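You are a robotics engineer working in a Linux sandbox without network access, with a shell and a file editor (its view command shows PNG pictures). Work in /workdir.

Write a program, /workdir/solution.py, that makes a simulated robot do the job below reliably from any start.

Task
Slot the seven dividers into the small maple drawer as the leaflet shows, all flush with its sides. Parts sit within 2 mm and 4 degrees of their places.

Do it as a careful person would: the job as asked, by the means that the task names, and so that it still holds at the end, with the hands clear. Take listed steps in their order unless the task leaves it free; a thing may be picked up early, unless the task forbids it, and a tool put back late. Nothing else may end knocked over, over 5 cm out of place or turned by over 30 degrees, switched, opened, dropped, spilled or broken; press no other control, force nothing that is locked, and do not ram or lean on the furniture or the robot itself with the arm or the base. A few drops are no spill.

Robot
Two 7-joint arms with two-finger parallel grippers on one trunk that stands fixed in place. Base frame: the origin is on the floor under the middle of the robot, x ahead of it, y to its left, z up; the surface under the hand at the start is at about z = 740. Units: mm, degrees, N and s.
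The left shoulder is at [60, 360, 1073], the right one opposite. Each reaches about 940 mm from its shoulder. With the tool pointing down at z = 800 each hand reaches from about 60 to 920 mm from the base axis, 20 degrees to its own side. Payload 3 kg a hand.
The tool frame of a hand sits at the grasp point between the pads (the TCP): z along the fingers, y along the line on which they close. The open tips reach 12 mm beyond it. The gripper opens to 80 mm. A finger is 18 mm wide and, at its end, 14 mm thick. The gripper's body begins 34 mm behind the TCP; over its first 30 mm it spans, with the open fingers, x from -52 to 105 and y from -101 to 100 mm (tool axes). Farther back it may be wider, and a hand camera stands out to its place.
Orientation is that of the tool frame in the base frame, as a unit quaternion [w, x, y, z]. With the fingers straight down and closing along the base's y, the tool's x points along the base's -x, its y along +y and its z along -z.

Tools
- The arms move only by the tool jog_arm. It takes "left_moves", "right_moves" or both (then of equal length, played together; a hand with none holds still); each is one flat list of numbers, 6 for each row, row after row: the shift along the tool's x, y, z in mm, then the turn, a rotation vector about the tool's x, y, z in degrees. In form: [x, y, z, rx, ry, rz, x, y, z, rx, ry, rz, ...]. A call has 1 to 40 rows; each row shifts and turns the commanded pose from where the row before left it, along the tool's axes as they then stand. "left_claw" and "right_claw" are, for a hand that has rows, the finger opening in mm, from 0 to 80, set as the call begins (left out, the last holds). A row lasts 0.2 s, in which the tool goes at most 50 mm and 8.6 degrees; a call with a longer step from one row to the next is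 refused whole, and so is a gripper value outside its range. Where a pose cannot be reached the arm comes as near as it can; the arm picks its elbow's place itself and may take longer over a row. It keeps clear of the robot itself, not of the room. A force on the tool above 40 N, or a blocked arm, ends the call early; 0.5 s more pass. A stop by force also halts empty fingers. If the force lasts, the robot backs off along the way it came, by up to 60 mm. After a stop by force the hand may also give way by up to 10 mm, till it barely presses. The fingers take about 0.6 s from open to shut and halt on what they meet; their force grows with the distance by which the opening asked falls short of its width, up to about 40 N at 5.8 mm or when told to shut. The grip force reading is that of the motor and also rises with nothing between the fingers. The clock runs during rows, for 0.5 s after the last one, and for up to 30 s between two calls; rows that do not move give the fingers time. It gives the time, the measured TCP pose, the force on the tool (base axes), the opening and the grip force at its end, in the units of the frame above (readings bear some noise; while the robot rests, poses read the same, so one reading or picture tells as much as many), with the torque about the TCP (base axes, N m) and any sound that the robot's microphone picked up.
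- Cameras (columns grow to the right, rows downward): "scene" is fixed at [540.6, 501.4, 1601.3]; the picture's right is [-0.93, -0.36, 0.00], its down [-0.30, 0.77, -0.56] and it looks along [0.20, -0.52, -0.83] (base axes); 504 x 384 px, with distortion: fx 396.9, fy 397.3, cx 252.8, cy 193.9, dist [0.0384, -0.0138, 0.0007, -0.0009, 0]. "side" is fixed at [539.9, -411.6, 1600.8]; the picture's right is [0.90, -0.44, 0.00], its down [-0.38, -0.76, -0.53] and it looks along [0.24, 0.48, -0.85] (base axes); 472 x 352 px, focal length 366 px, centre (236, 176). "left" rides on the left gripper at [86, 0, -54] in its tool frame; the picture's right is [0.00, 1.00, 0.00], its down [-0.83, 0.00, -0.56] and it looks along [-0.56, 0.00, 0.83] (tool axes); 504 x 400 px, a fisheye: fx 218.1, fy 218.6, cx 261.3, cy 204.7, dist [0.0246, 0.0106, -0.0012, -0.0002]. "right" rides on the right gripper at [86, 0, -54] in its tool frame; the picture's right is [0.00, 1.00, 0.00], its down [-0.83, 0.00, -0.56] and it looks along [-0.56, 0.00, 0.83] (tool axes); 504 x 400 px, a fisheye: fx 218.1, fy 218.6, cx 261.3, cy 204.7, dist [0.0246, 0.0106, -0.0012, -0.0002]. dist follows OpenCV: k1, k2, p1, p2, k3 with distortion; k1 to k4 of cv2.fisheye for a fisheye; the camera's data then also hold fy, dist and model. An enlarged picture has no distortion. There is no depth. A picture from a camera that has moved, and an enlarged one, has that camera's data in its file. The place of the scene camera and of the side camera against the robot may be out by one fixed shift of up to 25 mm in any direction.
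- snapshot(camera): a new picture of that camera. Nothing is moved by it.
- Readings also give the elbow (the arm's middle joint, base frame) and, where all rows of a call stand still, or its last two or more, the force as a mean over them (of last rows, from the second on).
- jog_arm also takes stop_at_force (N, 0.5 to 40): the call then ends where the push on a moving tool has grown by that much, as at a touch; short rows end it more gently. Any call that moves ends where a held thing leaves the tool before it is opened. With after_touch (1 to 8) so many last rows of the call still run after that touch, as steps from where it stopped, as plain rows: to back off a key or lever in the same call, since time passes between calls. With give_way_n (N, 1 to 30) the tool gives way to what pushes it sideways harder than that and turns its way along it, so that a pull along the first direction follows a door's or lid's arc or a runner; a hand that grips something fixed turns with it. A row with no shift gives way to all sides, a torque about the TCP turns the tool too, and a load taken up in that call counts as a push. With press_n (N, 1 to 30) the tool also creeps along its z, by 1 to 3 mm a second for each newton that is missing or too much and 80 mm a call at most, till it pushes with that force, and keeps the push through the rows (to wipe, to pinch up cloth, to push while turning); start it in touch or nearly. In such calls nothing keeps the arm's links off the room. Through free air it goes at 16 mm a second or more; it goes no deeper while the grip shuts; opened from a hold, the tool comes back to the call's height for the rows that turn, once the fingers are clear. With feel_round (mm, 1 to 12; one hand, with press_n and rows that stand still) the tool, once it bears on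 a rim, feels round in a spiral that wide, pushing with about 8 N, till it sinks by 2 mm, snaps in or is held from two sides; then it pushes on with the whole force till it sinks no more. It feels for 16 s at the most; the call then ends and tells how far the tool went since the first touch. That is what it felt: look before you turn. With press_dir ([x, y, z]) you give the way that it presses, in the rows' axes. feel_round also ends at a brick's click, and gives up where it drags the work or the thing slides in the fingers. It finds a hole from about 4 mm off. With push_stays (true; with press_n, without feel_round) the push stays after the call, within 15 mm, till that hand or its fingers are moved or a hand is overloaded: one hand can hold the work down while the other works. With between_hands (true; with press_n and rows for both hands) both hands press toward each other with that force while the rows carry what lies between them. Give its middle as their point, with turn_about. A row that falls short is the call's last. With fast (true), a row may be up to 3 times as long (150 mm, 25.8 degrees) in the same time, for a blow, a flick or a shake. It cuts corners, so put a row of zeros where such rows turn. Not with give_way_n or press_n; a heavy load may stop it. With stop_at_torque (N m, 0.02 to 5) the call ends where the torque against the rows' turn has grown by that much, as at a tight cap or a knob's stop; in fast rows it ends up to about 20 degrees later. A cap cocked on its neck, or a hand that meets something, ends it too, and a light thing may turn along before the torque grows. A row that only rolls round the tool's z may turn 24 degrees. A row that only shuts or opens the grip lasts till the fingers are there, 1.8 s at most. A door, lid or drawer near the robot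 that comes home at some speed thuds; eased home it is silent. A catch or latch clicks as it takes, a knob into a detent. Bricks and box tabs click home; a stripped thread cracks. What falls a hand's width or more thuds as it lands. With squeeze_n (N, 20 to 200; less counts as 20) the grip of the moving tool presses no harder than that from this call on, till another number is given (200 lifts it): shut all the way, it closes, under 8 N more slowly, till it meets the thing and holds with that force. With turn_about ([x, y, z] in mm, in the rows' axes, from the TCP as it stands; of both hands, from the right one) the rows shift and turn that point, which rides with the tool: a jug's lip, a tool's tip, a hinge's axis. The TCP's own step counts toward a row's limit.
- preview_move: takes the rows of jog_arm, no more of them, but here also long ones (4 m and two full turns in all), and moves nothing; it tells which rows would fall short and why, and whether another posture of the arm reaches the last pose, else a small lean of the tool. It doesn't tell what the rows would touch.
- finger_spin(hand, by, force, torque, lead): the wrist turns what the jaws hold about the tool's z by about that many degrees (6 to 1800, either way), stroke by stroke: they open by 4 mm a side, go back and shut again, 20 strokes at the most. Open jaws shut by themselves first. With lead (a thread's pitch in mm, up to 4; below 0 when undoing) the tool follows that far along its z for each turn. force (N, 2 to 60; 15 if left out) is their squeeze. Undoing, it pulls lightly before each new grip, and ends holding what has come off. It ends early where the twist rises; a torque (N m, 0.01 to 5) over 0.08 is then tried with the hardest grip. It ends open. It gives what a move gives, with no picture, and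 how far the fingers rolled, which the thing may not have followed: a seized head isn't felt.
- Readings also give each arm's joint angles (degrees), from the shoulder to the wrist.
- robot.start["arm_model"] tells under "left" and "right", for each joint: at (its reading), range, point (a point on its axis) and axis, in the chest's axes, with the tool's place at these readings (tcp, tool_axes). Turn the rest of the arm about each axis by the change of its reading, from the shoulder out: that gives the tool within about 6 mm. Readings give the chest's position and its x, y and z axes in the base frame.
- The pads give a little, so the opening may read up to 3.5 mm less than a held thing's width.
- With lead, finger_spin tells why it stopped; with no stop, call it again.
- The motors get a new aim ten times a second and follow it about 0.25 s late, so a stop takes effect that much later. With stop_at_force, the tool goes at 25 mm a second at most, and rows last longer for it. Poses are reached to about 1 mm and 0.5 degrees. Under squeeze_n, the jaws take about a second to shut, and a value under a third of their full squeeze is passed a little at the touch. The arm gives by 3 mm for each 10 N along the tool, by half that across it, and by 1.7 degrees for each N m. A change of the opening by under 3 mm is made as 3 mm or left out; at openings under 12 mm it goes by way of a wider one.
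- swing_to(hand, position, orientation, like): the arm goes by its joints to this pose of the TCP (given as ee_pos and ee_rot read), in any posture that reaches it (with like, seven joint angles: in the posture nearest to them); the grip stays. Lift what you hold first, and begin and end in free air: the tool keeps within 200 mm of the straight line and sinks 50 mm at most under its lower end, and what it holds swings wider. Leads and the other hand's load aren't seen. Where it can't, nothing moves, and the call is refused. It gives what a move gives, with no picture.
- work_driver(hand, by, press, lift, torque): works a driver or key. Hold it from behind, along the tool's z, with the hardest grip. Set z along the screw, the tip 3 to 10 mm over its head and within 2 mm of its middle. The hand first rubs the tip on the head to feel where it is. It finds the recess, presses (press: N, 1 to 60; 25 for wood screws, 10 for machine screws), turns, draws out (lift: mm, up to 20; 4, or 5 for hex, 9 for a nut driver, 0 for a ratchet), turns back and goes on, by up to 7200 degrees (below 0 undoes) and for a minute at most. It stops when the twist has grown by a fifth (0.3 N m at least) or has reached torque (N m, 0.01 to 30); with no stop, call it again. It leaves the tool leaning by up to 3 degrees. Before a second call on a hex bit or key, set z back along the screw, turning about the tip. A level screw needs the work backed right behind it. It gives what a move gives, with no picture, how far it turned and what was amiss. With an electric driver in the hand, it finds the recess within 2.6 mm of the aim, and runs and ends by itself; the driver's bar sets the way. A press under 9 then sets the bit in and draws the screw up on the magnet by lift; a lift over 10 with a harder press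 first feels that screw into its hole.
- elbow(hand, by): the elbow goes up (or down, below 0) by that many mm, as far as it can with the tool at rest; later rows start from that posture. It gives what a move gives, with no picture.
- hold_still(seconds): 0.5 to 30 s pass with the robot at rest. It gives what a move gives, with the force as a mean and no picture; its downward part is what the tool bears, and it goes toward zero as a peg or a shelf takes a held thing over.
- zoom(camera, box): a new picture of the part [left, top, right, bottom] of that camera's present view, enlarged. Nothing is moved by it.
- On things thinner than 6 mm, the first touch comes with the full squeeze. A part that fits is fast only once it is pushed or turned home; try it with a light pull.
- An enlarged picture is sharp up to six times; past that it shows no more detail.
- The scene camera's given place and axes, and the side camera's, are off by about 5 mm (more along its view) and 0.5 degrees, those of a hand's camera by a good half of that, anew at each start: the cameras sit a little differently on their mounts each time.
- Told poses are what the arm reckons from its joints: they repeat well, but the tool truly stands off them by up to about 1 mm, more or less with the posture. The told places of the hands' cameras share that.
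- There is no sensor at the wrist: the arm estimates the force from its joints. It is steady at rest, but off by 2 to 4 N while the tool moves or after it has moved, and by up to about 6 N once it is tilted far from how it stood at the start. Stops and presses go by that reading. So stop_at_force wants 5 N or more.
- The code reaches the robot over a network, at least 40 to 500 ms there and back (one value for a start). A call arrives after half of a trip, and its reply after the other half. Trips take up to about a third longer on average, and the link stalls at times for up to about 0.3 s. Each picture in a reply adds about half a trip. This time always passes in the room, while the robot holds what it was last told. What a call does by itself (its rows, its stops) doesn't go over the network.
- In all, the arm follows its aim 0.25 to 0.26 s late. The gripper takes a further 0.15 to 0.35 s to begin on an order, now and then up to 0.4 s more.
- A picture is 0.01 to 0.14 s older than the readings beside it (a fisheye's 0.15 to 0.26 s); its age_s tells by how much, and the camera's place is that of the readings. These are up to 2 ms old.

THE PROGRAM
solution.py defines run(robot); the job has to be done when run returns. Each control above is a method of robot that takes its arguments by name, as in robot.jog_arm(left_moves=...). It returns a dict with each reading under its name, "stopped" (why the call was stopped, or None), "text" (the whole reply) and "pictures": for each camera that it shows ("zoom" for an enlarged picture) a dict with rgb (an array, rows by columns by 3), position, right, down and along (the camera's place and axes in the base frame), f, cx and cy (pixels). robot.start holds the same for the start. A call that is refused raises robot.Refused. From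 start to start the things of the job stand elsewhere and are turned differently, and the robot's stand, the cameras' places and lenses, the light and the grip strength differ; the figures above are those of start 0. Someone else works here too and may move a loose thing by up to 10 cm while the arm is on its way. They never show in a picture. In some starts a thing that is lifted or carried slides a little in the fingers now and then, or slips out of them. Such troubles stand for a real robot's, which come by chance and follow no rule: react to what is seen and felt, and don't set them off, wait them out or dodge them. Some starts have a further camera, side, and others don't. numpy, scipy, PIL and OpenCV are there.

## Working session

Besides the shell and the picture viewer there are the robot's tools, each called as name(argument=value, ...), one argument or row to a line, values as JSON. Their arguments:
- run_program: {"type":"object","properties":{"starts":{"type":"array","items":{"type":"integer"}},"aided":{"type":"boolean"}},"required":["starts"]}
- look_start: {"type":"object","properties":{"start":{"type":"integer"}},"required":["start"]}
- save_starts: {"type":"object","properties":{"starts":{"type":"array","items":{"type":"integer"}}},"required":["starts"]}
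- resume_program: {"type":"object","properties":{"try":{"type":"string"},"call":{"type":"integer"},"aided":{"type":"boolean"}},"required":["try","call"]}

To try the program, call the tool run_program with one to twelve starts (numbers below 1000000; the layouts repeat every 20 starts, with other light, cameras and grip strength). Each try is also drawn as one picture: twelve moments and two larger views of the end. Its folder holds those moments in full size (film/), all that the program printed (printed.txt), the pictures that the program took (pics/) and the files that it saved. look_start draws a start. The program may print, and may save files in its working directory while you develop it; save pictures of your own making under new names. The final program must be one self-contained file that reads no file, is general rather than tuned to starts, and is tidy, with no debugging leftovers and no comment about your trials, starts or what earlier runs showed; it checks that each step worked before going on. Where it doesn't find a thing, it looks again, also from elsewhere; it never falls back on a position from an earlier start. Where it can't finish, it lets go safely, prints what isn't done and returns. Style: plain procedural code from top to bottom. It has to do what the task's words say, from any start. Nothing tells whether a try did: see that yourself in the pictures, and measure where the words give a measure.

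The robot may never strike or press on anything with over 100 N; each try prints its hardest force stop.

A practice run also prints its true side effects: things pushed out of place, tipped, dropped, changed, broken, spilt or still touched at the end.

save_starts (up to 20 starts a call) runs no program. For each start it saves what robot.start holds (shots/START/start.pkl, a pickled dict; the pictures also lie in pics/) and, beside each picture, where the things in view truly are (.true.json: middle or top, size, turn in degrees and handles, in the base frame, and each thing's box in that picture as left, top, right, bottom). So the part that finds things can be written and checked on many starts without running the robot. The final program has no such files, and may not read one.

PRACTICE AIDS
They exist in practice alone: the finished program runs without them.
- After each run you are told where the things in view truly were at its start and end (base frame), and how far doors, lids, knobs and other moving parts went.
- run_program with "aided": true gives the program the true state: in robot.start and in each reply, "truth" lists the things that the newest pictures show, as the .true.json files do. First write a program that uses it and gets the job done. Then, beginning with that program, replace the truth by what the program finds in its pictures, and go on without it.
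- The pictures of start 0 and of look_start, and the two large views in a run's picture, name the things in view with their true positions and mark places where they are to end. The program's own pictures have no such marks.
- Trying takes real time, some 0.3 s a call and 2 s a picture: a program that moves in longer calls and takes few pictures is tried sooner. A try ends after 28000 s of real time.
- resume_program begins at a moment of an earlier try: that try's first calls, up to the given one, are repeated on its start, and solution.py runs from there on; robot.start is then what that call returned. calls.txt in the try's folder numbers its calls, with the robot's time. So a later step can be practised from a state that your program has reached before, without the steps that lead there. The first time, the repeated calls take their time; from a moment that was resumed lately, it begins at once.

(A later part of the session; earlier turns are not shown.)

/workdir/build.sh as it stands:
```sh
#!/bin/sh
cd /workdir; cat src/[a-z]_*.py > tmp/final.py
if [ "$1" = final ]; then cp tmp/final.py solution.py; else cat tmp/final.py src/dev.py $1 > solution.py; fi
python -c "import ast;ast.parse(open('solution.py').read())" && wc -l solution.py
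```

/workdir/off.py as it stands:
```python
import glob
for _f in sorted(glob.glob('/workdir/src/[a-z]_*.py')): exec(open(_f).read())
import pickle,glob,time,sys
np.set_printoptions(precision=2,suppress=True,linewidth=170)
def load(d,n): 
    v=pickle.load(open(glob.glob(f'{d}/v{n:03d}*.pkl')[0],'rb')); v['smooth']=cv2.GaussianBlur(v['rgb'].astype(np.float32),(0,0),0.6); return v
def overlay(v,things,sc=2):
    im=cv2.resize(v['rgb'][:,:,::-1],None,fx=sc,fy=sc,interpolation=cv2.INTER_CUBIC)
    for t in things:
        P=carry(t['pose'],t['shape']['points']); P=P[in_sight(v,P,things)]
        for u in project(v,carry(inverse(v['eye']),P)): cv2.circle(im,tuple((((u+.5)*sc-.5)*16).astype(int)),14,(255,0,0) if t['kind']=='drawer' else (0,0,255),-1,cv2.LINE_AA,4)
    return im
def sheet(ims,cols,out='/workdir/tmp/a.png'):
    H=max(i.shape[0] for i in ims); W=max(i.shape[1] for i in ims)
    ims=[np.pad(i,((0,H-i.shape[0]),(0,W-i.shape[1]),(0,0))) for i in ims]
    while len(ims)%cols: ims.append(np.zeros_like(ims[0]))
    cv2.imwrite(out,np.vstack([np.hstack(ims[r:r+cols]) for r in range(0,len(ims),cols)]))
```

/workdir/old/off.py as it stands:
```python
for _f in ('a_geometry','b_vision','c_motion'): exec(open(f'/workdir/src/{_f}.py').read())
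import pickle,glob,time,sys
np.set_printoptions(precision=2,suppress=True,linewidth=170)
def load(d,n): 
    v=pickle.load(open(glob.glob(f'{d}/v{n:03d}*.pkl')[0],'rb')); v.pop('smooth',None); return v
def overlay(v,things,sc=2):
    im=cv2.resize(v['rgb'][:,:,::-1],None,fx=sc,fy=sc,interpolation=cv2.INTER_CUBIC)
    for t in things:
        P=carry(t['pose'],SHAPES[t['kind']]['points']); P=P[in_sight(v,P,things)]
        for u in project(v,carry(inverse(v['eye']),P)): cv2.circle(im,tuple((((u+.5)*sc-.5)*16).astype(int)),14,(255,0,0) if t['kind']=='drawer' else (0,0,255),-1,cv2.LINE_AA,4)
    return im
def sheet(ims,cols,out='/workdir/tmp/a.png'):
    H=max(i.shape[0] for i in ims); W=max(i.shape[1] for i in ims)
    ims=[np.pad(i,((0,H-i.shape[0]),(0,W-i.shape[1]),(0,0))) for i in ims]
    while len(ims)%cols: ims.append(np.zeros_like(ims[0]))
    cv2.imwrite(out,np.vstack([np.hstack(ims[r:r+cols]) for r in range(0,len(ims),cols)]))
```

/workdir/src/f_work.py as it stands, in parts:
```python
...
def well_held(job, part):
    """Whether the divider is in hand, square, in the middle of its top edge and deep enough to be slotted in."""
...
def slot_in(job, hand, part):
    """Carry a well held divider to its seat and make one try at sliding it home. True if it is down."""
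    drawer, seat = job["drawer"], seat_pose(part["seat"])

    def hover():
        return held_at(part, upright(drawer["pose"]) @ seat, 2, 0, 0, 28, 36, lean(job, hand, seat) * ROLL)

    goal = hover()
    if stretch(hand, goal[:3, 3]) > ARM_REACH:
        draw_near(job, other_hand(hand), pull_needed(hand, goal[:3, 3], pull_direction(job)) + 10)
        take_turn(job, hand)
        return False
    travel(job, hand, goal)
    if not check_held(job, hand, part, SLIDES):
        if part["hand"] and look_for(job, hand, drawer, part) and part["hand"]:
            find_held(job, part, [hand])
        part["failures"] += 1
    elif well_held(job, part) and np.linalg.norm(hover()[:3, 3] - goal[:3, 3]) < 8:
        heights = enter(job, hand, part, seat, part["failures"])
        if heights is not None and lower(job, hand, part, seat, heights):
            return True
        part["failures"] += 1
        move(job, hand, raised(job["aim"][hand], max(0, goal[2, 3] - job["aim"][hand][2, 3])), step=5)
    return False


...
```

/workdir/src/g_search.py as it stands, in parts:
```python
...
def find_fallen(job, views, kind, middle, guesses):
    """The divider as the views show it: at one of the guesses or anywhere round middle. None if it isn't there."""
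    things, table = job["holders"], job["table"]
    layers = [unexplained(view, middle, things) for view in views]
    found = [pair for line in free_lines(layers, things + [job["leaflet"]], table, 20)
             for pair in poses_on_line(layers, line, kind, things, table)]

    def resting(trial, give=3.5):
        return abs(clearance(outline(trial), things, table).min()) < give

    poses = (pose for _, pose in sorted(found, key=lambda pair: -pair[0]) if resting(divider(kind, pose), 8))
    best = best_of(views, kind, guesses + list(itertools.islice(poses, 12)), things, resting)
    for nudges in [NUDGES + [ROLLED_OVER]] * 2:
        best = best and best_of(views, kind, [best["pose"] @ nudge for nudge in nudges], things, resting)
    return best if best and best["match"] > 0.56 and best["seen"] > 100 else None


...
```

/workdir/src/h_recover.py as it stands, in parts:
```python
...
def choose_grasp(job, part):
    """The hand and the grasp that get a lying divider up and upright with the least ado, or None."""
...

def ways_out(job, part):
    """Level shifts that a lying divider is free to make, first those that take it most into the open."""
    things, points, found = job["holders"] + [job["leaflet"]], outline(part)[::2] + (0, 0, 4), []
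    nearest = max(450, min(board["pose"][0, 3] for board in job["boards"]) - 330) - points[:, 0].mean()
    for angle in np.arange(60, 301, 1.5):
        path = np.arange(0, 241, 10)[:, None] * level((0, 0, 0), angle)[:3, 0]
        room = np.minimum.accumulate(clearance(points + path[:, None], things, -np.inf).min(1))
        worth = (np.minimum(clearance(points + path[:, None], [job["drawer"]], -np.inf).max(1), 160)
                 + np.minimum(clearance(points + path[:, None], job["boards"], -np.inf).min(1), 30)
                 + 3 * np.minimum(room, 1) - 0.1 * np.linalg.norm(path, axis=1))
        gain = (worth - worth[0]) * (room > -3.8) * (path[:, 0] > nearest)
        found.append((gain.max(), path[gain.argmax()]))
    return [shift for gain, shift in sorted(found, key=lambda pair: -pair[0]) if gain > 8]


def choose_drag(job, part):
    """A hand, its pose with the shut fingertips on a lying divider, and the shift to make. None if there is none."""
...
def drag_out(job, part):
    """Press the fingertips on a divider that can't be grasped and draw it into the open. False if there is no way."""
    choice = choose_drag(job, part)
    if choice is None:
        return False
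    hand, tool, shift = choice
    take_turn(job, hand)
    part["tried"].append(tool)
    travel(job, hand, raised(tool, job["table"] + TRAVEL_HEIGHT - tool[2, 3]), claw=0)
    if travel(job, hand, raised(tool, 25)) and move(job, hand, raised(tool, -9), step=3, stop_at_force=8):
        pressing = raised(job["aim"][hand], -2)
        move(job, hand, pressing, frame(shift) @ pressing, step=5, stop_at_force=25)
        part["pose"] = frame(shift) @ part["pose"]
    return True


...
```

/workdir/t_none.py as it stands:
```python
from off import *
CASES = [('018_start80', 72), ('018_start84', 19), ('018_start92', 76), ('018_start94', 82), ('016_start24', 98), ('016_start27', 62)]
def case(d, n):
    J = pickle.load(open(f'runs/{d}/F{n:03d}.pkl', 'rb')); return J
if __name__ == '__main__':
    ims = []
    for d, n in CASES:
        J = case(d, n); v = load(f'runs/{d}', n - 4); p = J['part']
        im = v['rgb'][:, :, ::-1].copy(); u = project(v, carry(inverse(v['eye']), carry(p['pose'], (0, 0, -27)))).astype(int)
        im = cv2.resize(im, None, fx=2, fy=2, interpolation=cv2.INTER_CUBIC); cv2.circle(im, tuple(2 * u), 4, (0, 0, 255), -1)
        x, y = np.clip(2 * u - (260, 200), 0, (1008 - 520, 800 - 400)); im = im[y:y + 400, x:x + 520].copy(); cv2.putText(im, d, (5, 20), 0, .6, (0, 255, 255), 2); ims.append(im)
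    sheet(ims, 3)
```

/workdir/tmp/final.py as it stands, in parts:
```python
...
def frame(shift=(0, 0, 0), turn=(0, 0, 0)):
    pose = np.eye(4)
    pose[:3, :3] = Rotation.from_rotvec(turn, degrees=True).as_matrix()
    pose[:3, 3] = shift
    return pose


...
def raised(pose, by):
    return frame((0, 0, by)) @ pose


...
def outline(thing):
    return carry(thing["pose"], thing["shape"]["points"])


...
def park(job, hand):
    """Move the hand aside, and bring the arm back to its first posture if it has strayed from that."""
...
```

```bash
cd /workdir; cat t_n2.py; echo ------; cat t_drag.py; echo -----; cat mkres.py; echo -----; cat src/x12.py
```

```text
from t_none import *
ims = []
for d, n, k in (('027_start115', 109, 105), ('027_start121', 85, 81), ('027_start116', 68, 64)):
    J = case(d, n); p = J['part']
    print(d, 'ways', [w.round() for w in ways_out(J, p)[:4]], 'clear', [round(clearance(outline(p), [t], -np.inf).min(), 1) for t in J['holders']], 'drawer', twist(J['drawer']['pose']).round(1), [twist(b['pose']).round(1)[[0, 1, 5]] for b in J['boards']])
    for kk in (k, k + 2):
        v = load(f'runs/{d}', kk); ims.append(overlay(v, [p], 1.3))
sheet([ims[i] for i in (0, 2, 4, 1, 3, 5)], 3)
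------
from t_none import *
for d, n in CASES:
    J = case(d, n); p = J['part']; p.setdefault('tried', []); t = time.time()
    W = ways_out(J, p); t1 = time.time(); c = choose_drag(J, p)
    print(d, p['kind'], f'{t1-t:.1f}s {time.time()-t1:.1f}s', len(W), [w.round() for w in W[:3]])
    if c:
        h, tool, s = c; print('    ', h, tool[:3, 3].round(), 'yaw', round(heading(tool @ DOWN)), 'slant', slant(tool @ DOWN).round(), 'shift', s.round(), 'on part', carry(inverse(p['pose']), carry(tool, (0, 0, 12))).round())
        q = dict(p, pose=frame(s) @ p['pose']); g = choose_grasp(J, q); print('     then grasp', g and (g[0], g[1]['width'], g[1]['cost']))
-----
# builds src/x12.py: resume from a search dump
import sys, pickle, base64, numpy as np
S = {}
for a in sys.argv[1:]:
    d, n = a.split(':'); J = pickle.load(open(f'runs/{d}/F{int(n):03d}.pkl', 'rb')); p = J['part']; B = J['boards']
    s = {k: J[k] for k in ('table', 'working', 'pulled', 'aim', 'mount', 'lens')}
    s['holders'] = [(h['kind'], h['parts'], h['pose']) for h in J['holders']]; s['leaflet'] = J['leaflet']['pose']
    s['part'] = {k: v for k, v in p.items() if k not in ('shape', 'rack')}; s['rack'] = ([b['kind'] for b in B].index(p['rack'][0]['kind']), p['rack'][1])
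    S[d] = s
def plain(x):
    if isinstance(x, np.ndarray): return {'__a': x.tolist()}
    if isinstance(x, np.generic): return x.item()
    if isinstance(x, dict): return {k: plain(v) for k, v in x.items()}
    if isinstance(x, (list, tuple)): return type(x)(plain(v) for v in x)
    return x
open('src/x12.py', 'w').write(f'_S = {plain(S)!r}\n' + '''
def _un(x):
    if isinstance(x, dict): return np.array(x['__a']) if '__a' in x else {k: _un(v) for k, v in x.items()}
    return type(x)(_un(v) for v in x) if isinstance(x, (list, tuple)) else x
def survey(job):
    s = min(_un(_S).values(), key=lambda s: sum(np.linalg.norm(s['aim'][h][:3, 3] - job['aim'][h][:3, 3]) for h in HANDS))
    job.update({k: s[k] for k in ('table', 'working', 'pulled', 'mount', 'lens')}); H = [holder(*h) for h in s['holders']]
    job.update(holders=H, drawer=H[0], boards=H[1:], leaflet=dict(leaflet_zone(H[0]), pose=s['leaflet']))
    part = job['part'] = dict(s['part'], shape=SHAPES[s['part']['kind']], rack=(H[1 + s['rack'][0]], s['rack'][1]), tried=[])
    print('RESULT', drag_out(job, part) and bring_home(job, part)); job['pulled'] = np.zeros(3)
    return False
def run(robot):
    P = robot.start['pictures']; one = next(iter(P.values()))
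    for h in HANDS: P.setdefault(h, one)
    _run(_Counting(robot)); robot.snapshot(camera='scene')
_choose_drag = choose_drag
def choose_drag(job, part):
    r = _choose_drag(job, part); print('!! drag', _t(job), r and (r[0], twist(r[1] @ DOWN), r[2]), 'from', outline(part).mean(0)); return r
_move12 = move
def move(job, hand, *g, **o):
    r = _move12(job, hand, *g, **o)
    if o.get('step') in (3, 5) and o.get('stop_at_force') in (8, 25): print('   moved', o, reading(job, hand, 'ee_pos'), reading(job, hand, 'contact_force')); job['robot'].snapshot(camera='scene')
    return r
''')
-----
_S = {'018_start80': {'table': 738.921679080043, 'working': 'left', 'pulled': {'__a': [-203.3629205731553, -6.951364829857162, 0.0]}, 'aim': {'left': {'__a': [[-0.25800430963280735, 0.9661437641305984, 5.6942625658761756e-05, 672.1830144878495], [0.9661437616151927, 0.25800430257354734, 0.00010837707159650887, 198.63446078925622], [9.001638947784979e-05, 8.297651408760258e-05, -0.9999999925059718, 938.8537239395649], [0.0, 0.0, 0.0, 1.0]]}, 'right': {'__a': [[-0.9999998029229237, -2.560141912813049e-05, 0.0006272947367883467, 430.0389803160312], [-2.5784246817406366e-05, 0.9999999571966608, -0.0002914478519278012, -470.04608722601955], [-0.000627287248459505, -0.0002914639688125901, -0.9999997607797033, 1028.8694436790058], [0.0, 0.0, 0.0, 1.0]]}}, 'mount': {'left': {'__a': [[0.0002920173116306643, -0.827250045637582, -0.5618338515241923, 85.90000000000003], [0.9999996475942301, -0.00020065208095600834, 0.0008151994590708256, -0.5999999999999943], [-0.0007871069211799475, -0.5618338915830559, 0.8272496955160116, -55.09999999999991], [0.0, 0.0, 0.0, 1.0]]}, 'right': {'__a': [[-1.1575476189483458e-05, -0.8269227787273421, -0.5623154967523654, 86.20000000000005], [0.9999998750636112, -0.0002905828401290403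, 0.000406736247155981, 0.5], [-0.0004997387018021993, -0.5623154217905322, 0.8269226787782311, -53.09999999999991], [0.0, 0.0, 0.0, 1.0]]}}, 'lens': {'left': {'__a': [[0.005565506995181403, -0.8249817846408575, -0.5651319139304316, 86.49162350302635], [0.9999843857480556, 0.004875997644399538, 0.0027300012923381694, -0.029123805458040275], [0.0005033805428747803, -0.565138283659635, 0.8249960405664208, -55.58327971374067], [0.0, 0.0, 0.0, 1.0]]}, 'right': {'__a': [[-0.001022739413246553, -0.827925931541141, -0.5608365233165777, 87.02044834408736], [0.9999982003271326, 4.942068643667441e-05, -0.0018965495225161308, 0.943725332944932], [0.0015979194561041676, -0.5608374536702496, 0.8279243910008222, -57.746072867816835], [0.0, 0.0, 0.0, 1.0]]}}, 'holders': [('drawer', [('cross up', (51.0, 0, 90)), ('long', (0, 45.0, 0)), ('long', (0, -45.0, 0)), ('cross down', (-51.0, 0, 90))], {'__a': [[0.9991443684049298, -0.04135749590212368, 0.00029768678203234976, 615.1316369299332], [0.04135786360280267, 0.9991434741498313, -0.0013583747706100268, 32.049342299595935], [-0.00024125282659923306, 0.0013695241915659983, 0.9999990330998135, 802.7354981389373], [0.0, 0.0, 0.0, 1.0]]}), ('left board', [], {'__a': [[0.9972955423587004, 0.07348831030041625, 0.0010341376386740098, 787.9468680926017], [-0.07348226292504138, 0.9972839494566174, -0.005008112581098168, 300.71620207655184], [-0.0013993665999577182, 0.004918577578894002, 0.9999869245983765, 800.5408221728708], [0.0, 0.0, 0.0, 1.0]]}), ('right board', [('short', (-60, -55, 0)), ('short', (60, -55, 0))], {'__a': [[0.998979960629827, 0.045098506849947255, -0.0022722103631669763, 795.1795724806699], [-0.045097134447656236, 0.9989823941293211, 0.0006516780331238284, -212.81681365977923], [0.002299287854802797, -0.0005485431196322644, 0.9999972061840005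, 799.9921788272992], [0.0, 0.0, 0.0, 1.0]]})], 'leaflet': {'__a': [[0.8660254037844387, 0.0, 0.49999999999999994, 966.5649384896649], [0.0, 1.0, 0.0, 39.428836667788545], [-0.49999999999999994, 0.0, 0.8660254037844387, 738.7271764141444], [0.0, 0.0, 0.0, 1.0]]}, 'part': {'kind': 'short', 'pose': {'__a': [[-0.9295045835342456, 0.1625003226571371, -0.33108137115391195, 637.7501498935875], [0.36879602179235454, 0.4175002958758794, -0.830471551140487, 179.42028370640378], [0.003274675397847869, -0.8940286058509987, -0.44799791117945975, 743.3270493515589], [0.0, 0.0, 0.0, 1.0]]}, 'hand': None, 'seat': (0, 82.25, -90), 'tried': [], 'match': 0.8085106382978723, 'score': 0.5385732228725962, 'seen': 94, 'width': 9.0, 'grip': {'__a': [[0.9999989568346984, 0.0, -0.0014444132079399548, -0.37598874152092776], [0.0, 1.0000000000000002, 0.0, 0.0], [0.0014444132079399548, 0.0, 0.9999989568346984, 9.152492417696294], [0.0, 0.0, 0.0, 1.0]]}, 'failures': 0}, 'rack': (0, (-60, 55, 0))}, '018_start84': {'table': 738.901522690663, 'working': 'left', 'pulled': {'__a': [0.0, 0.0, 0.0]}, 'aim': {'left': {'__a': [[-0.258931553207483, 0.9658956709706906, -5.961244229619103e-05, 677.027966326304], [0.9658953029369647, 0.2589315075720204, 0.00085915702418679, 305.27944042832326], [0.0008452915898999537, 0.0001648834847109463, -0.9999996291477119, 938.7846714697463], [0.0, 0.0, 0.0, 1.0]]}, 'right': {'__a': [[-0.9999994465785409, 0.0005012057730993873, -0.0009250056128256723, 429.95841001581283], [0.0005008242952011948, 0.999999789471576, 0.00041259160167828583, -470.08712163603303], [0.0009252122113786927, 0.0004121281080571311, -0.9999994870662601, 1028.98228824727], [0.0, 0.0, 0.0, 1.0]]}}, 'mount': {'left': {'__a': [[-0.0004333648459706671, -0.8272814119882503, -0.5617875733528086, 86.10000000000002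], [0.9999989667533614, 0.0004115010710647558, -0.001377373979073596, 0.6101988898011541], [0.00137065207838943, -0.5617875897931492, 0.8272803788724141, -55.09888980111032], [0.0, 0.0, 0.0, 1.0]]}, 'right': {'__a': [[-0.0005182948034409742, -0.8262348748347109, -0.5633255390778639, 86.40745458509082], [0.9999997107095068, -0.00011461135024228926, -0.0007519608636500671, -0.5272925454148947], [0.0005567327893988912, -0.5633257658505489, 0.826234695215284, -53.027292545415094], [0.0, 0.0, 0.0, 1.0]]}}, 'lens': {'left': {'__a': [[-0.005995394212146464, -0.8256623524857137, -0.5641327281198975, 86.35188726941979], [0.9999715975051403, -0.007526815365612449, 0.000388887477305453, 0.06255064804127233], [-0.004567212635621971, -0.5641143738092564, 0.8256840278402704, -56.79336362756996], [0.0, 0.0, 0.0, 1.0]]}, 'right': {'__a': [[-0.0032118447519342186, -0.8288319055352751, -0.55948847746853, 83.49673882250462], [0.9999945915369056, -0.0022660945406380853, -0.0023836342985727858, 4.471132606621181], [0.0007077783734440271, -0.5594931073590605, 0.8288347011723606, -54.28892391786259], [0.0, 0.0, 0.0, 1.0]]}}, 'holders': [('drawer', [], {'__a': [[0.9977966915194231, -0.06634435103025184, 0.00043529216431405167, 612.2330947549846], [0.0663447740005404, 0.9977962139007764, -0.001042347395380974, 138.47824194412473], [-0.00036517901199861085, 0.0010689301427906461, 0.9999993620161162, 802.9454996117345], [0.0, 0.0, 0.0, 1.0]]}), ('left board', [('long', (0, 0, 0)), ('short', (-60, 55, 0))], {'__a': [[0.994955662802748, -0.10029850683705849, 0.0018543416621946065, 590.0552025510947], [0.10029882425100008, 0.9949573556958412, -7.874392954255923e-05, 424.0556906623108], [-0.0018370929782181749, 0.00026433500708747463, 0.9999982776067136, 801.2500639711662], [0.0, 0.0, 0.0, 1.0]]}), ('right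 board', [('cross down', (0, 55, 0)), ('long', (0, 0, 0)), ('short', (-60, -55, 0)), ('short', (60, -55, 0))], {'__a': [[0.9958050498043179, 0.09146358093994411, 0.0025915527895169262, 594.0670171060406], [-0.0914598181415543, 0.9958075840858297, -0.001535298881885448, -123.22940886274706], [-0.0027211118559100776, 0.0012918354327069988, 0.9999954633454502, 800.1237977165924], [0.0, 0.0, 0.0, 1.0]]})], 'leaflet': {'__a': [[0.8660254037844387, 0.0, 0.49999999999999994, 757.1563705998452], [0.0, 1.0, 0.0, 138.6368070735537], [-0.49999999999999994, 0.0, 0.8660254037844387, 738.9409044468943], [0.0, 0.0, 0.0, 1.0]]}, 'part': {'kind': 'cross up', 'pose': {'__a': [[0.9967089147363991, -0.0021976354646593677, -0.08103400325389844, 606.871208689224], [0.08106374929979415, 0.02592922768358982, 0.9963715891680132, 336.61272154018303], [-8.851241985155215e-05, -0.9996613654383648, 0.02602204095482329, 744.8073067345953], [0.0, 0.0, 0.0, 1.0]]}, 'hand': None, 'seat': (51.0, 0, 90), 'tried': [], 'match': 0.932806324110672, 'score': 0.6248519965683349, 'seen': 253, 'width': 9.0, 'grip': {'__a': [[-0.9999986984451835, -1.2246452052024134e-16, 0.0016134149928705246, -0.08209332949093096], [1.2246467991473535e-16, -1.0000000000000002, 0.0, 0.0], [0.0016134149928705246, 1.9758635067152376e-19, 0.9999986984451835, 9.983626658353387], [0.0, 0.0, 0.0, 1.0]]}, 'failures': 0}, 'rack': (0, (0, -55, 0))}, '018_start92': {'table': 738.9243178696188, 'working': 'right', 'pulled': {'__a': [-46.42792453952336, -3.2319670716514253, 0.0]}, 'aim': {'left': {'__a': [[-0.9999992651639131, -0.000834836137724351, 0.0008790450815384194, 429.9378673116922], [-0.0008340083821796281, 0.9999992089103544, 0.0009415990047281433, 469.97380995241156], [-0.000879830467011069, 0.0009408651818408011, -0.9999991703351824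, 1029.0034912984825], [0.0, 0.0, 0.0, 1.0]]}, 'right': {'__a': [[-0.2582379945944625, 0.966081269299424, -0.0003453355607415202, 674.0889402309161], [0.966081330761652, 0.25823798631370154, -6.912630193735874e-05, 19.8304544434969], [2.2397134290853244e-05, -0.0003514732756665597, -0.9999999379824459, 938.9459977362778], [0.0, 0.0, 0.0, 1.0]]}}, 'mount': {'left': {'__a': [[8.469313361522679e-05, -0.8279352013221624, -0.5608237648662051, 86.60000000000002], [0.9999982050719762, -0.000991405159558617, 0.0016146109860094016, 0.6999999999999886], [-0.001892796845850142, -0.5608228949743768, 0.8279336312728577, -55.09999999999991], [0.0, 0.0, 0.0, 1.0]]}, 'right': {'__a': [[-0.00036288514536282623, -0.8278885960118291, -0.5608924503930619, 85.80000000000007], [0.9999995084538903, -0.0008179733374636261, 0.0005603673765257056, -0.8000000000000114], [-0.0009227168302088917, -0.560891971339563, 0.8278884858967841, -53.0], [0.0, 0.0, 0.0, 1.0]]}}, 'lens': {'left': {'__a': [[0.002608667914840254, -0.8286982087377047, -0.5596896226361809, 88.41559999236257], [0.9999965050067967, 0.0019211856366601146, 0.0018163204402872717, 0.15651016392865708], [-0.0004299138313634207, -0.5596924047016092, 0.8287003241784262, -56.62337179251424], [0.0, 0.0, 0.0, 1.0]]}, 'right': {'__a': [[0.0033003581996127753, -0.8278690145973647, -0.5609117598208676, 84.98231523102417], [0.9999934527290729, 0.0018998969609472253, 0.0030797549456429126, -0.49527482924538363], [-0.0014839591442075619, -0.5609182516740974, 0.8278698646551476, -53.98427816383765], [0.0, 0.0, 0.0, 1.0]]}}, 'holders': [('drawer', [('cross up', (51.0, 0, 90)), ('long', (0, 45.0, 0)), ('long', (0, -45.0, 0)), ('cross down', (-51.0, 0, 90))], {'__a': [[-0.997978650797633, 0.06353019816209239, 0.0015894884780533085, 621.4643840158077], [-0.0635307921405903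, -0.9979798255401096, -0.000325983009507454, 82.06934206105241], [0.0015655676688341718, -0.00042630554612026975, 0.9999986836298614, 802.8814739714103], [0.0, 0.0, 0.0, 1.0]]}), ('left board', [('short', (-60, 55, 0))], {'__a': [[0.99431468630208, -0.10648132606548184, -0.00017833488951425838, 690.3529385533062], [0.10648122036770716, 0.9943145758658231, -0.0005233830068047057, 370.2891044056781], [0.0002330514966341524, 0.0005014180935572403, 0.9999998471334359, 800.8699691811757], [0.0, 0.0, 0.0, 1.0]]}), ('right board', [('short', (60, -55, 0))], {'__a': [[0.9999972729838821, 0.0005017390717786124, 0.0022808513111020824, 694.6568630537383], [-0.0004966953749525076, 0.9999974316070942, -0.0022113509261980735, -164.66213394300863], [-0.0022819549741408445, 0.0022102120075112764, 0.9999949538094569, 800.48905683014], [0.0, 0.0, 0.0, 1.0]]})], 'leaflet': {'__a': [[0.8660254037844387, 0.0, 0.49999999999999994, 812.4301177224424], [0.0, 1.0, 0.0, 84.68055769753417], [-0.49999999999999994, 0.0, 0.8660254037844387, 738.0325067547053], [0.0, 0.0, 0.0, 1.0]]}, 'part': {'kind': 'short', 'pose': {'__a': [[0.9077904302914588, 0.38289638025539324, 0.17119257185568953, 537.3623194102801], [-0.15919169981761802, -0.06307573081094416, 0.985230660755055, -59.8967670258183], [0.3880393502989429, -0.9216354019730264, 0.0036943808130539242, 757.0356547367502], [0.0, 0.0, 0.0, 1.0]]}, 'hand': None, 'seat': (0, 82.25, -90), 'tried': [], 'match': 0.851063829787234, 'score': 0.5385766612887204, 'seen': 94, 'width': 9.0, 'grip': {'__a': [[0.9999955538605478, 0.0, -0.002981989124097088, -0.6102557131607682], [0.0, 1.0, 0.0, 0.0], [0.002981989124097088, 0.0, 0.9999955538605478, 9.97090212916578], [0.0, 0.0, 0.0, 1.0]]}, 'failures': 0}, 'rack': (1, (-60, -55, 0))}, '018_start94': {'table': 738.6772338845386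, 'working': 'right', 'pulled': {'__a': [-192.39525902197113, -13.42144894414971, 0.0]}, 'aim': {'left': {'__a': [[-0.9999994860570813, 0.0003988008146013692, 0.0009321177423927299, 429.9910520852316], [0.00039779035855690473, 0.999999333377614, -0.0010839774733227843, 470.03811137088945], [-0.0009325494121213563, -0.0010836061287693244, -0.9999989780741514, 1028.7052491646232], [0.0, 0.0, 0.0, 1.0]]}, 'right': {'__a': [[-0.2599270132018938, 0.9656281510281148, -0.0004709033542267953, 718.7082248204455], [0.9656281888471104, 0.2599271563199897, 0.0002726009116847896, -52.57014562143031], [0.0003856316840844226, -0.0003838612122935592, -0.9999998519693744, 938.7135035866668], [0.0, 0.0, 0.0, 1.0]]}}, 'mount': {'left': {'__a': [[-0.001003126424456921, -0.8264386708658046, -0.5630258582293881, 86.19999999999999], [0.9999987566615326, -0.001514068988735658, 0.00044076125774930943, 0.5899987100012822], [-0.001216722139824859, -0.5630247160584159, 0.8264391621254253, -55.001289998710035], [0.0, 0.0, 0.0, 1.0]]}, 'right': {'__a': [[-0.0011767875414446932, -0.8265161550024371, -0.5629117698992179, 86.29999999999995], [0.9999986755403216, -0.0016055261137494087, 0.00026683984149417084, -0.4000000000000057], [-0.0011243169861033242, -0.562910710331475, 0.8265169496782442, -53.399999999999864], [0.0, 0.0, 0.0, 1.0]]}}, 'lens': {'left': {'__a': [[0.002770282979029711, -0.8252506862411846, -0.5647597988443145, 88.8962999775251], [0.9999862339807976, -0.0002305165512667774, 0.0052420140233812584, -2.047639028682997], [-0.004456162151204989, -0.5647665462123035, 0.8252386872283126, -53.721836988769304], [0.0, 0.0, 0.0, 1.0]]}, 'right': {'__a': [[-0.00045370562336475017, -0.8254288807556661, -0.5645059405937694, 82.77799928726526], [0.9999991126378144, 0.0003325690795478472, -0.001290008291325868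, -2.5317898937932077], [0.0012525473211371916, -0.5645060249565599, 0.8254279974128285, -47.86573333502363], [0.0, 0.0, 0.0, 1.0]]}}, 'holders': [('drawer', [('cross up', (51.0, 0, 90)), ('long', (0, 45.0, 0)), ('long', (0, -45.0, 0)), ('cross down', (-51.0, 0, 90)), ('short', (0, 82.25, -90))], {'__a': [[0.9972798999892676, -0.07369499640588413, -0.001359625732790307, 620.9542869461105], [0.07369395150698983, 0.9972805804783239, -0.0008033132037901288, 21.03784403651906], [0.0014151285036964965, 0.0007009319187159728, 0.9999987530521046, 802.6784462717757], [0.0, 0.0, 0.0, 1.0]]}), ('left board', [], {'__a': [[0.9999951428527963, 0.003098450669159509, 0.00033745261255662404, 791.6222998264544], [-0.003099178418501907, 0.9999928259839708, 0.0021778598950887825, 308.7775337092648], [-0.0003307022002168988, -0.0021788951427567874, 0.9999975715230573, 801.3463418271588], [0.0, 0.0, 0.0, 1.0]]}), ('right board', [('short', (-60, -55, 0))], {'__a': [[0.99999941781328, 0.0010262048735115497, 0.000333581562245641, 795.0459260334868], [-0.001025773008658724, 0.9999986389599664, -0.0012922337056978225, -215.25291666052203], [-0.00033490720475428325, 0.0012918907744137824, 0.999999109427299, 800.638066415512], [0.0, 0.0, 0.0, 1.0]]})], 'leaflet': {'__a': [[0.8660254037844387, 0.0, 0.49999999999999994, 960.7773604311749], [0.0, 1.0, 0.0, 35.18239403541613], [-0.49999999999999994, 0.0, 0.8660254037844387, 739.9785691597427], [0.0, 0.0, 0.0, 1.0]]}, 'part': {'kind': 'short', 'pose': {'__a': [[0.9997900558684264, 0.00942377994602117, -0.018194410079413, 732.9917850795846], [0.020105554690047746, -0.6224159292827611, 0.7824283849948711, -101.05618579009098], [-0.003951057733617088, -0.7826299274539695, -0.6224747270341016, 742.4384221850353], [0.0, 0.0, 0.0, 1.0]]}, 'hand': None, 'seat':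 (0, -82.25, 90), 'tried': [], 'match': 0.8811881188118812, 'score': 0.6716658389485137, 'seen': 101, 'width': 9.0, 'grip': {'__a': [[0.9999959427139038, 0.0, -0.002848605927618776, 13.915319612683788], [0.0, 1.0, 0.0, 0.0], [0.002848605927618776, 0.0, 0.9999959427139038, 9.79080581928963], [0.0, 0.0, 0.0, 1.0]]}, 'failures': 0}, 'rack': (1, (60, -55, 0))}, '016_start27': {'table': 738.8448140980106, 'working': 'left', 'pulled': {'__a': [-52.128906778101964, 3.3466583718650043, 0.0]}, 'aim': {'left': {'__a': [[-0.2583395715135038, 0.9660539758501948, -0.0006176845933598547, 711.935267055188], [0.966053996328467, 0.2583398584163696, 0.0004401490804502325, 68.50587394881688], [0.000584780319530448, -0.0004830087450404782, -0.9999997123672225, 938.8351067719722], [0.0, 0.0, 0.0, 1.0]]}, 'right': {'__a': [[-0.9999999088731052, 0.00041739286484466717, -8.96492206584473e-05, 430.04569981797965], [0.0004173623262471903, 0.9999998549701486, 0.00034039444042047986, -470.0208832324853], [8.979128586711966e-05, 0.00034035699319406165, -0.9999999380473167, 1008.838004163561], [0.0, 0.0, 0.0, 1.0]]}}, 'mount': {'left': {'__a': [[0.0007657415408204772, -0.8255330928843521, -0.5643531927726543, 85.49982900017096], [0.9999994873885522, 0.0002582794432116303, 0.0009790374676452625, -0.1709998290001522], [-0.0006624670003108624, -0.5643536531684059, 0.8255328674819363, -54.799999999999955], [0.0, 0.0, 0.0, 1.0]]}, 'right': {'__a': [[0.0006474311562100488, -0.8259075707007331, -0.5638051662517045, 86.69999999999993], [0.999999788269605, 0.0004977745474860906, 0.00041914346657973, 0.09999999999999432], [-6.552590075664666e-05, -0.563805318243553, 0.8259077181057474, -53.09999999999991], [0.0, 0.0, 0.0, 1.0]]}}, 'lens': {'left': {'__a': [[0.002148939970447807, -0.8247350595585475, -0.5655152195935687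, 83.8724227223422], [0.9999897002844366, -0.0004884587787324874, 0.0045122868996896725, -0.9016893591408246], [-0.003997672078478156, -0.5655190915813368, 0.8247255153534249, -54.797505171843945], [0.0, 0.0, 0.0, 1.0]]}, 'right': {'__a': [[0.0016791581012532155, -0.823930534610464, -0.5666883222412357, 87.17600299036991], [0.9999970868730602, 0.0004008826679728004, 0.0023802391645886384, -0.9037922568731405], [-0.0017339762008511442, -0.5666906682040935, 0.8239288075416062, -56.9936055443214], [0.0, 0.0, 0.0, 1.0]]}}, 'holders': [('drawer', [('cross up', (51.0, 0, 90)), ('long', (0, 45.0, 0)), ('long', (0, -45.0, 0))], {'__a': [[0.9974097968841417, 0.07192062476940128, -0.00105868423770401, 648.9683584010453], [-0.07192365495689626, 0.997405087725521, -0.003174718395085415, 166.73227313417638], [0.0008276093145393399, 0.0032426396694274183, 0.9999944001597194, 803.1494857800797], [0.0, 0.0, 0.0, 1.0]]}), ('left board', [('short', (-60, 55, 0))], {'__a': [[0.9999940771541013, 0.0033225924227135643, -0.0008977952499702281, 696.2998274352974], [-0.0033242301818576727, 0.9999928022677794, -0.0018289085084820622, 415.2805299185904], [0.0008917120703283124, 0.0018318821542058826, 0.9999979245265248, 800.9884777009801], [0.0, 0.0, 0.0, 1.0]]}), ('right board', [('short', (-60, -55, 0)), ('short', (60, -55, 0))], {'__a': [[0.9986868355228848, 0.05121715173933821, -0.001186558467191996, 695.8944692827633], [-0.05121818794117321, 0.998687116992134, -0.0008599871868881788, -116.69188645412802], [0.0011409545604978445, 0.0009196312568394133, 0.9999989262499444, 800.5268698004023], [0.0, 0.0, 0.0, 1.0]]})], 'leaflet': {'__a': [[0.8660254037844387, 0.0, 0.49999999999999994, 847.4797428813808], [0.0, 1.0, 0.0, 164.01021445867255], [-0.49999999999999994, 0.0, 0.8660254037844387, 738.8538787700907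], [0.0, 0.0, 0.0, 1.0]]}, 'part': {'kind': 'cross down', 'pose': {'__a': [[-0.9984286609802315, -0.0015504603732559123, 0.05601611380532567, 720.2278271053326], [0.05593216420809027, 0.03370895196302089, 0.9978653714627812, 24.829481592761727], [-0.003435395205716172, 0.999430489143785, -0.03356926316729088, 743.3469439504627], [0.0, 0.0, 0.0, 1.0]]}, 'hand': None, 'seat': (-51.0, 0, 90), 'tried': [], 'match': 0.9142857142857143, 'score': 0.6076332164984286, 'seen': 210, 'width': 9.0, 'grip': {'__a': [[-0.9999986376488242, -1.2246451307483466e-16, -0.001650666682139565, 0.11885021079103808], [1.2246467991473532e-16, -1.0, 0.0, 0.0], [-0.001650666682139565, -2.0214836687413996e-19, 0.9999986376488242, 10.668566982986476], [0.0, 0.0, 0.0, 1.0]]}, 'failures': 0}, 'rack': (1, (0, 55, 0))}}

def _un(x):
    if isinstance(x, dict): return np.array(x['__a']) if '__a' in x else {k: _un(v) for k, v in x.items()}
    return type(x)(_un(v) for v in x) if isinstance(x, (list, tuple)) else x
def survey(job):
    s = min(_un(_S).values(), key=lambda s: sum(np.linalg.norm(s['aim'][h][:3, 3] - job['aim'][h][:3, 3]) for h in HANDS))
    job.update({k: s[k] for k in ('table', 'working', 'pulled', 'mount', 'lens')}); H = [holder(*h) for h in s['holders']]
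    job.update(holders=H, drawer=H[0], boards=H[1:], leaflet=dict(leaflet_zone(H[0]), pose=s['leaflet']))
    part = job['part'] = dict(s['part'], shape=SHAPES[s['part']['kind']], rack=(H[1 + s['rack'][0]], s['rack'][1]), tried=[])
    print('RESULT', drag_out(job, part) and bring_home(job, part)); job['pulled'] = np.zeros(3)
    return False
def run(robot):
    P = robot.start['pictures']; one = next(iter(P.values()))
    for h in HANDS: P.setdefault(h, one)
    _run(_Counting(robot)); robot.snapshot(camera='scene')
_choose_drag = choose_drag
def choose_drag(job, part):
    r = _choose_drag(job, part); print('!! drag', _t(job), r and (r[0], twist(r[1] @ DOWN), r[2]), 'from', outline(part).mean(0)); return r
_move12 = move
def move(job, hand, *g, **o):
    r = _move12(job, hand, *g, **o)
    if o.get('step') in (3, 5) and o.get('stop_at_force') in (8, 25): print('   moved', o, reading(job, hand, 'ee_pos'), reading(job, hand, 'contact_force')); job['robot'].snapshot(camera='scene')
    return r
```

```bash
cd /workdir; python - <<'E'
import re
def sub(f, a, b):
    s = open(f).read(); assert s.count(a) == 1, (f, a, s.count(a)); open(f, 'w').write(s.replace(a, b))
sub('src/g_search.py', 'best["match"] > 0.56 and best["seen"] > 100', 'best["match"] > 0.6 and best["seen"] > 100')
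sub('src/h_recover.py', 'raised(tool, -9), step=3, stop_at_force=8', 'raised(tool, -9), step=2, stop_at_force=8')
sub('src/f_work.py', '''        part["failures"] += 1
    elif well_held(job, part) and''', '''        part["failures"] += 1
    elif np.linalg.norm(job["aim"][hand][:3, 3] - goal[:3, 3]) > 8:
        part["failures"] += 1
        park(job, hand)
    elif well_held(job, part) and''')
E
./build.sh final; cat t_none.py | head -40; python t_n2.py
```

```text
1548 solution.py
from off import *
CASES = [('018_start80', 72), ('018_start84', 19), ('018_start92', 76), ('018_start94', 82), ('016_start24', 98), ('016_start27', 62)]
def case(d, n):
    J = pickle.load(open(f'runs/{d}/F{n:03d}.pkl', 'rb')); return J
if __name__ == '__main__':
    ims = []
    for d, n in CASES:
        J = case(d, n); v = load(f'runs/{d}', n - 4); p = J['part']
        im = v['rgb'][:, :, ::-1].copy(); u = project(v, carry(inverse(v['eye']), carry(p['pose'], (0, 0, -27)))).astype(int)
        im = cv2.resize(im, None, fx=2, fy=2, interpolation=cv2.INTER_CUBIC); cv2.circle(im, tuple(2 * u), 4, (0, 0, 255), -1)
        x, y = np.clip(2 * u - (260, 200), 0, (1008 - 520, 800 - 400)); im = im[y:y + 400, x:x + 520].copy(); cv2.putText(im, d, (5, 20), 0, .6, (0, 255, 255), 2); ims.append(im)
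    sheet(ims, 3)
027_start115 ways [] clear [np.float64(13.5), np.float64(-0.3), np.float64(321.2)] drawer [611.9  99.3 802.5   0.1   0.   -2.2] [array([584.7, 366.9,  -3.9]), array([ 589.3, -164.2,   -0.2])]
027_start121 ways [] clear [np.float64(-0.7), np.float64(308.9), np.float64(1.6)] drawer [605.5 -72.4 803.8  -0.1   0.1  -0.9] [array([578.3, 213. , -10.4]), array([ 594.6, -313.5,    0.1])]
027_start116 ways [] clear [np.float64(-3.0), np.float64(95.2), np.float64(187.9)] drawer [601.9 147.2 803.1   0.    0.1   5.9] [array([594.9, 415.1,   0. ]), array([ 591.3, -111.3,    0.3])]
```

```bash
cd /workdir; grep -n "def sheet" -A8 off.py; ls -t tmp/*.png | head -3
```

```text
13:def sheet(ims,cols,out='/workdir/tmp/a.png'):
14-    H=max(i.shape[0] for i in ims); W=max(i.shape[1] for i in ims)
15-    ims=[np.pad(i,((0,H-i.shape[0]),(0,W-i.shape[1]),(0,0))) for i in ims]
16-    while len(ims)%cols: ims.append(np.zeros_like(ims[0]))
17-    cv2.imwrite(out,np.vstack([np.hstack(ims[r:r+cols]) for r in range(0,len(ims),cols)]))
tmp/a.png
tmp/m.png
tmp/o_d6_5.png
```

View /workdir/tmp/a.png

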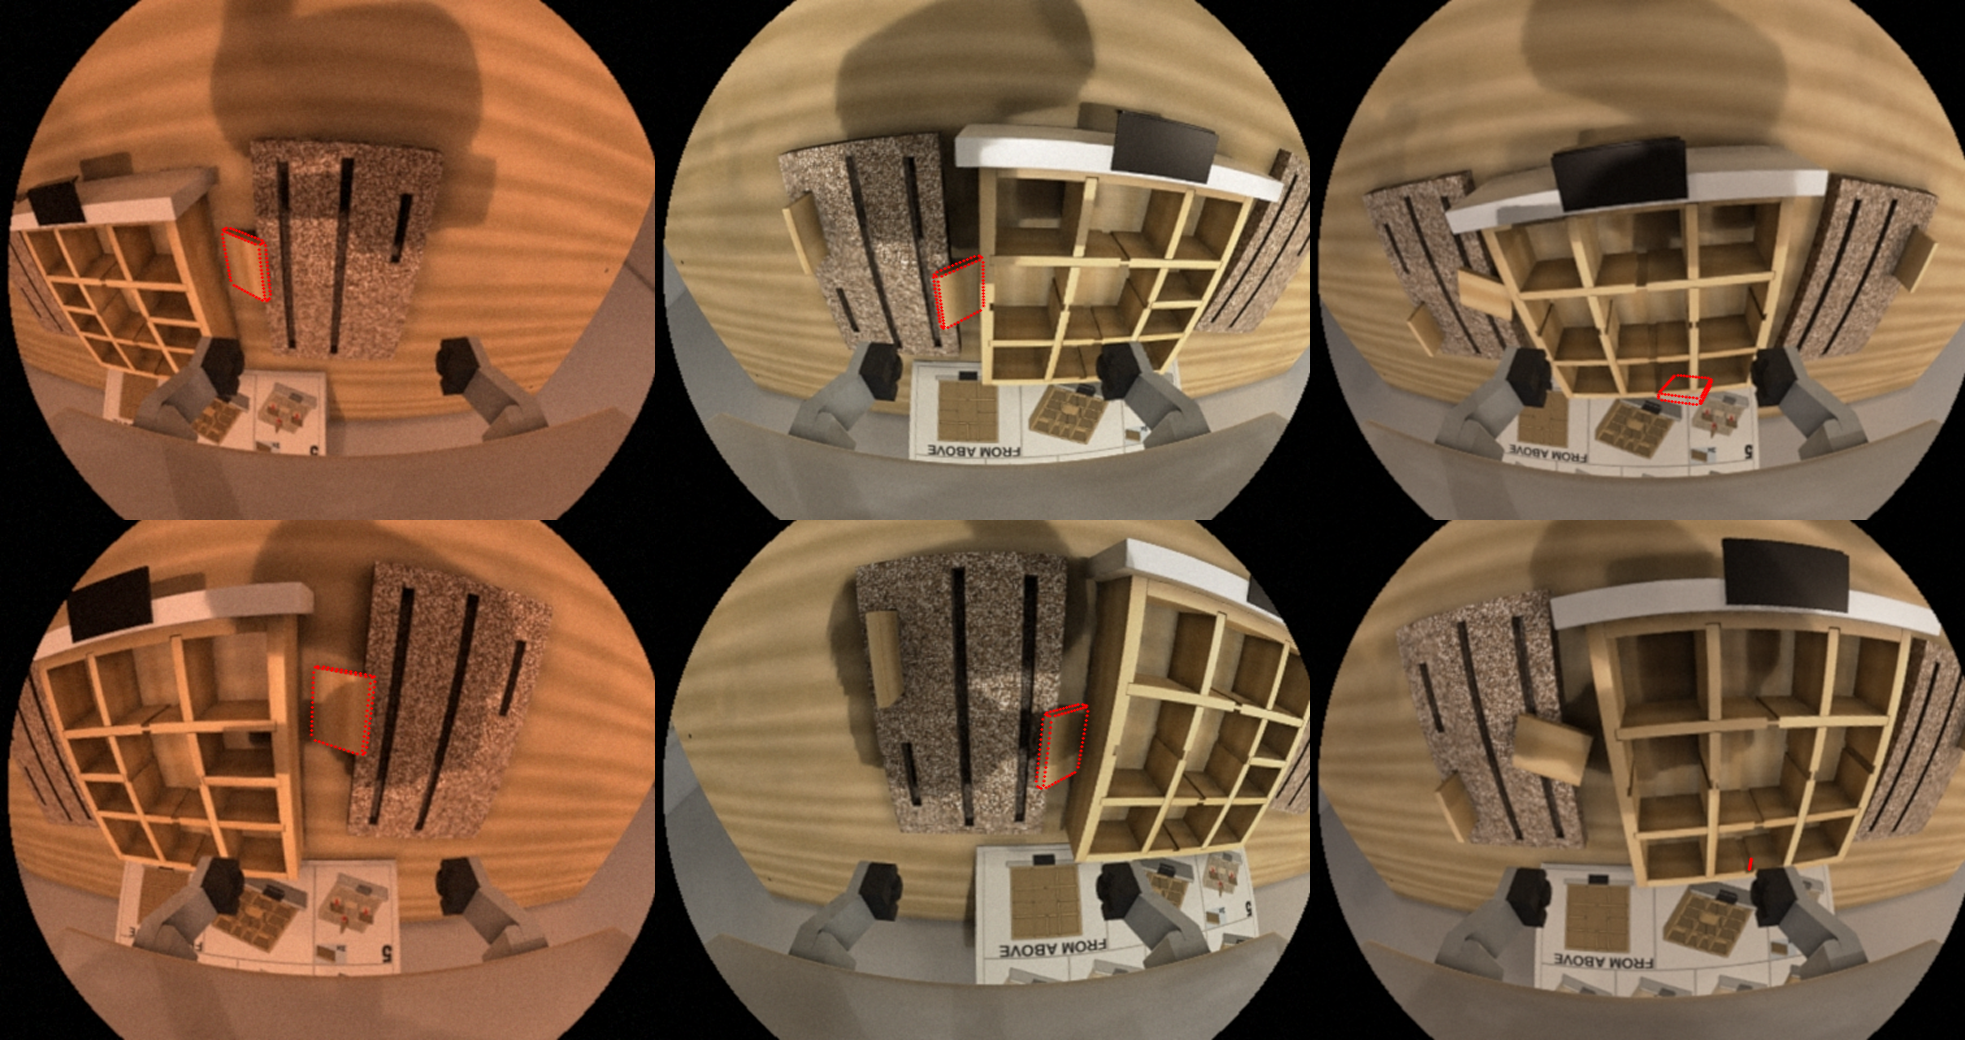

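```bash
cd /workdir; cat > t_n3.py <<'E'
from t_none import *
import inspect, off
src = open('src/h_recover.py').read()
fn = src[src.index('def ways_out'):src.index('def choose_drag')]
G = choose_drag.__globals__
for lim in (450, 400, 370):
    exec(fn.replace('max(450', f'max({lim}'), G)
    for d, n in [('027_start115', 109), ('027_start121', 85)] + CASES:
        J = case(d, n); p = J['part']; p.setdefault('tried', [])
        W = G['ways_out'](J, p); c = choose_drag(J, p)
        msg = ''
        if c:
            h, tool, s = c
            q = dict(p, pose=frame(s) @ p['pose']); g = choose_grasp(J, q)
            msg = f"{h} shift {s.round()} to {outline(q).mean(0).round()} then {g and (g[0], g[1]['width'], round(g[1]['cost']))}"
        print(lim, d, len(W), msg)
E
python t_n3.py
```

```text
450 027_start115 0 
450 027_start121 0 
450 018_start80 84 left shift [-119.   91.    0.] to [528. 294. 756.] then ('left', 70.5, 6)
450 018_start84 3 left shift [-150.  -12.    0.] to [459. 299. 744.] then ('right', 55.0, 24)
450 018_start92 94 left shift [-57. -94.   0.] to [ 475. -181.  757.] then ('right', 55.0, 8)
450 018_start94 6 right shift [-176.  -37.    0.] to [ 557. -160.  760.] then ('right', 9.0, 30)
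450 016_start24 0 
450 016_start27 11 left shift [-240.   13.    0.] to [479.   8. 744.] then ('left', 55.0, 24)
400 027_start115 2 left shift [-160.    8.    0.] to [410. 276. 756.] then None
400 027_start121 0 
400 018_start80 84 left shift [-119.   91.    0.] to [528. 294. 756.] then ('left', 70.5, 6)
400 018_start84 3 left shift [-199.  -16.    0.] to [410. 295. 744.] then ('right', 55.0, 24)
400 018_start92 94 left shift [-57. -94.   0.] to [ 475. -181.  757.] then ('right', 55.0, 8)
400 018_start94 6 right shift [-176.  -37.    0.] to [ 557. -160.  760.] then ('right', 9.0, 30)
400 016_start24 0 
400 016_start27 11 left shift [-240.   13.    0.] to [479.   8. 744.] then ('left', 55.0, 24)
370 027_start115 8 left shift [-189.   15.    0.] to [380. 283. 756.] then ('left', 70.5, 6)
370 027_start121 1 right shift [-239.  -19.    0.] to [ 382. -241.  762.] then ('right', 9.0, 15)
370 018_start80 84 left shift [-119.   91.    0.] to [528. 294. 756.] then ('left', 70.5, 6)
370 018_start84 3 left shift [-229.  -18.    0.] to [380. 293. 744.] then ('right', 55.0, 24)
370 018_start92 94 left shift [-57. -94.   0.] to [ 475. -181.  757.] then ('right', 55.0, 8)
370 018_start94 6 right shift [-176.  -37.    0.] to [ 557. -160.  760.] then ('right', 9.0, 30)
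370 016_start24 0 
370 016_start27 11 left shift [-240.   13.    0.] to [479.   8. 744.] then ('left', 55.0, 24)
```

```bash
cd /workdir; sed -i 's/nearest = max(450,/nearest = max(370,/' src/h_recover.py
sed -i "s/'working', 'pulled', /'working', /g; s/; job\['pulled'\] = np.zeros(3)//; s/in (3, 5) and/in (2, 3, 5) and/" mkres.py
python mkres.py 027_start115:109 027_start121:85; ./build.sh src/x12.py; sed -n '258,263p' runs/027_start115/calls.txt | cut -c1-160; sed -n '208,213p' runs/027_start121/calls.txt | cut -c1-160; ls runs | tail -14
```

```text
1707 solution.py
258 562.9 s jog_arm
259 563.1 s snapshot
260 568.6 s jog_arm
261 568.8 s snapshot
262 578.7 s jog_arm
263 583.8 s swing_to
208 432.5 s jog_arm
209 432.7 s snapshot
210 438.0 s jog_arm
211 438.2 s snapshot
212 448.7 s jog_arm
213 448.8 s snapshot
025_start27
026_start27
027_start112
027_start113
027_start114
027_start115
027_start116
027_start117
027_start118
027_start119
027_start120
027_start121
027_start122
027_start128
```

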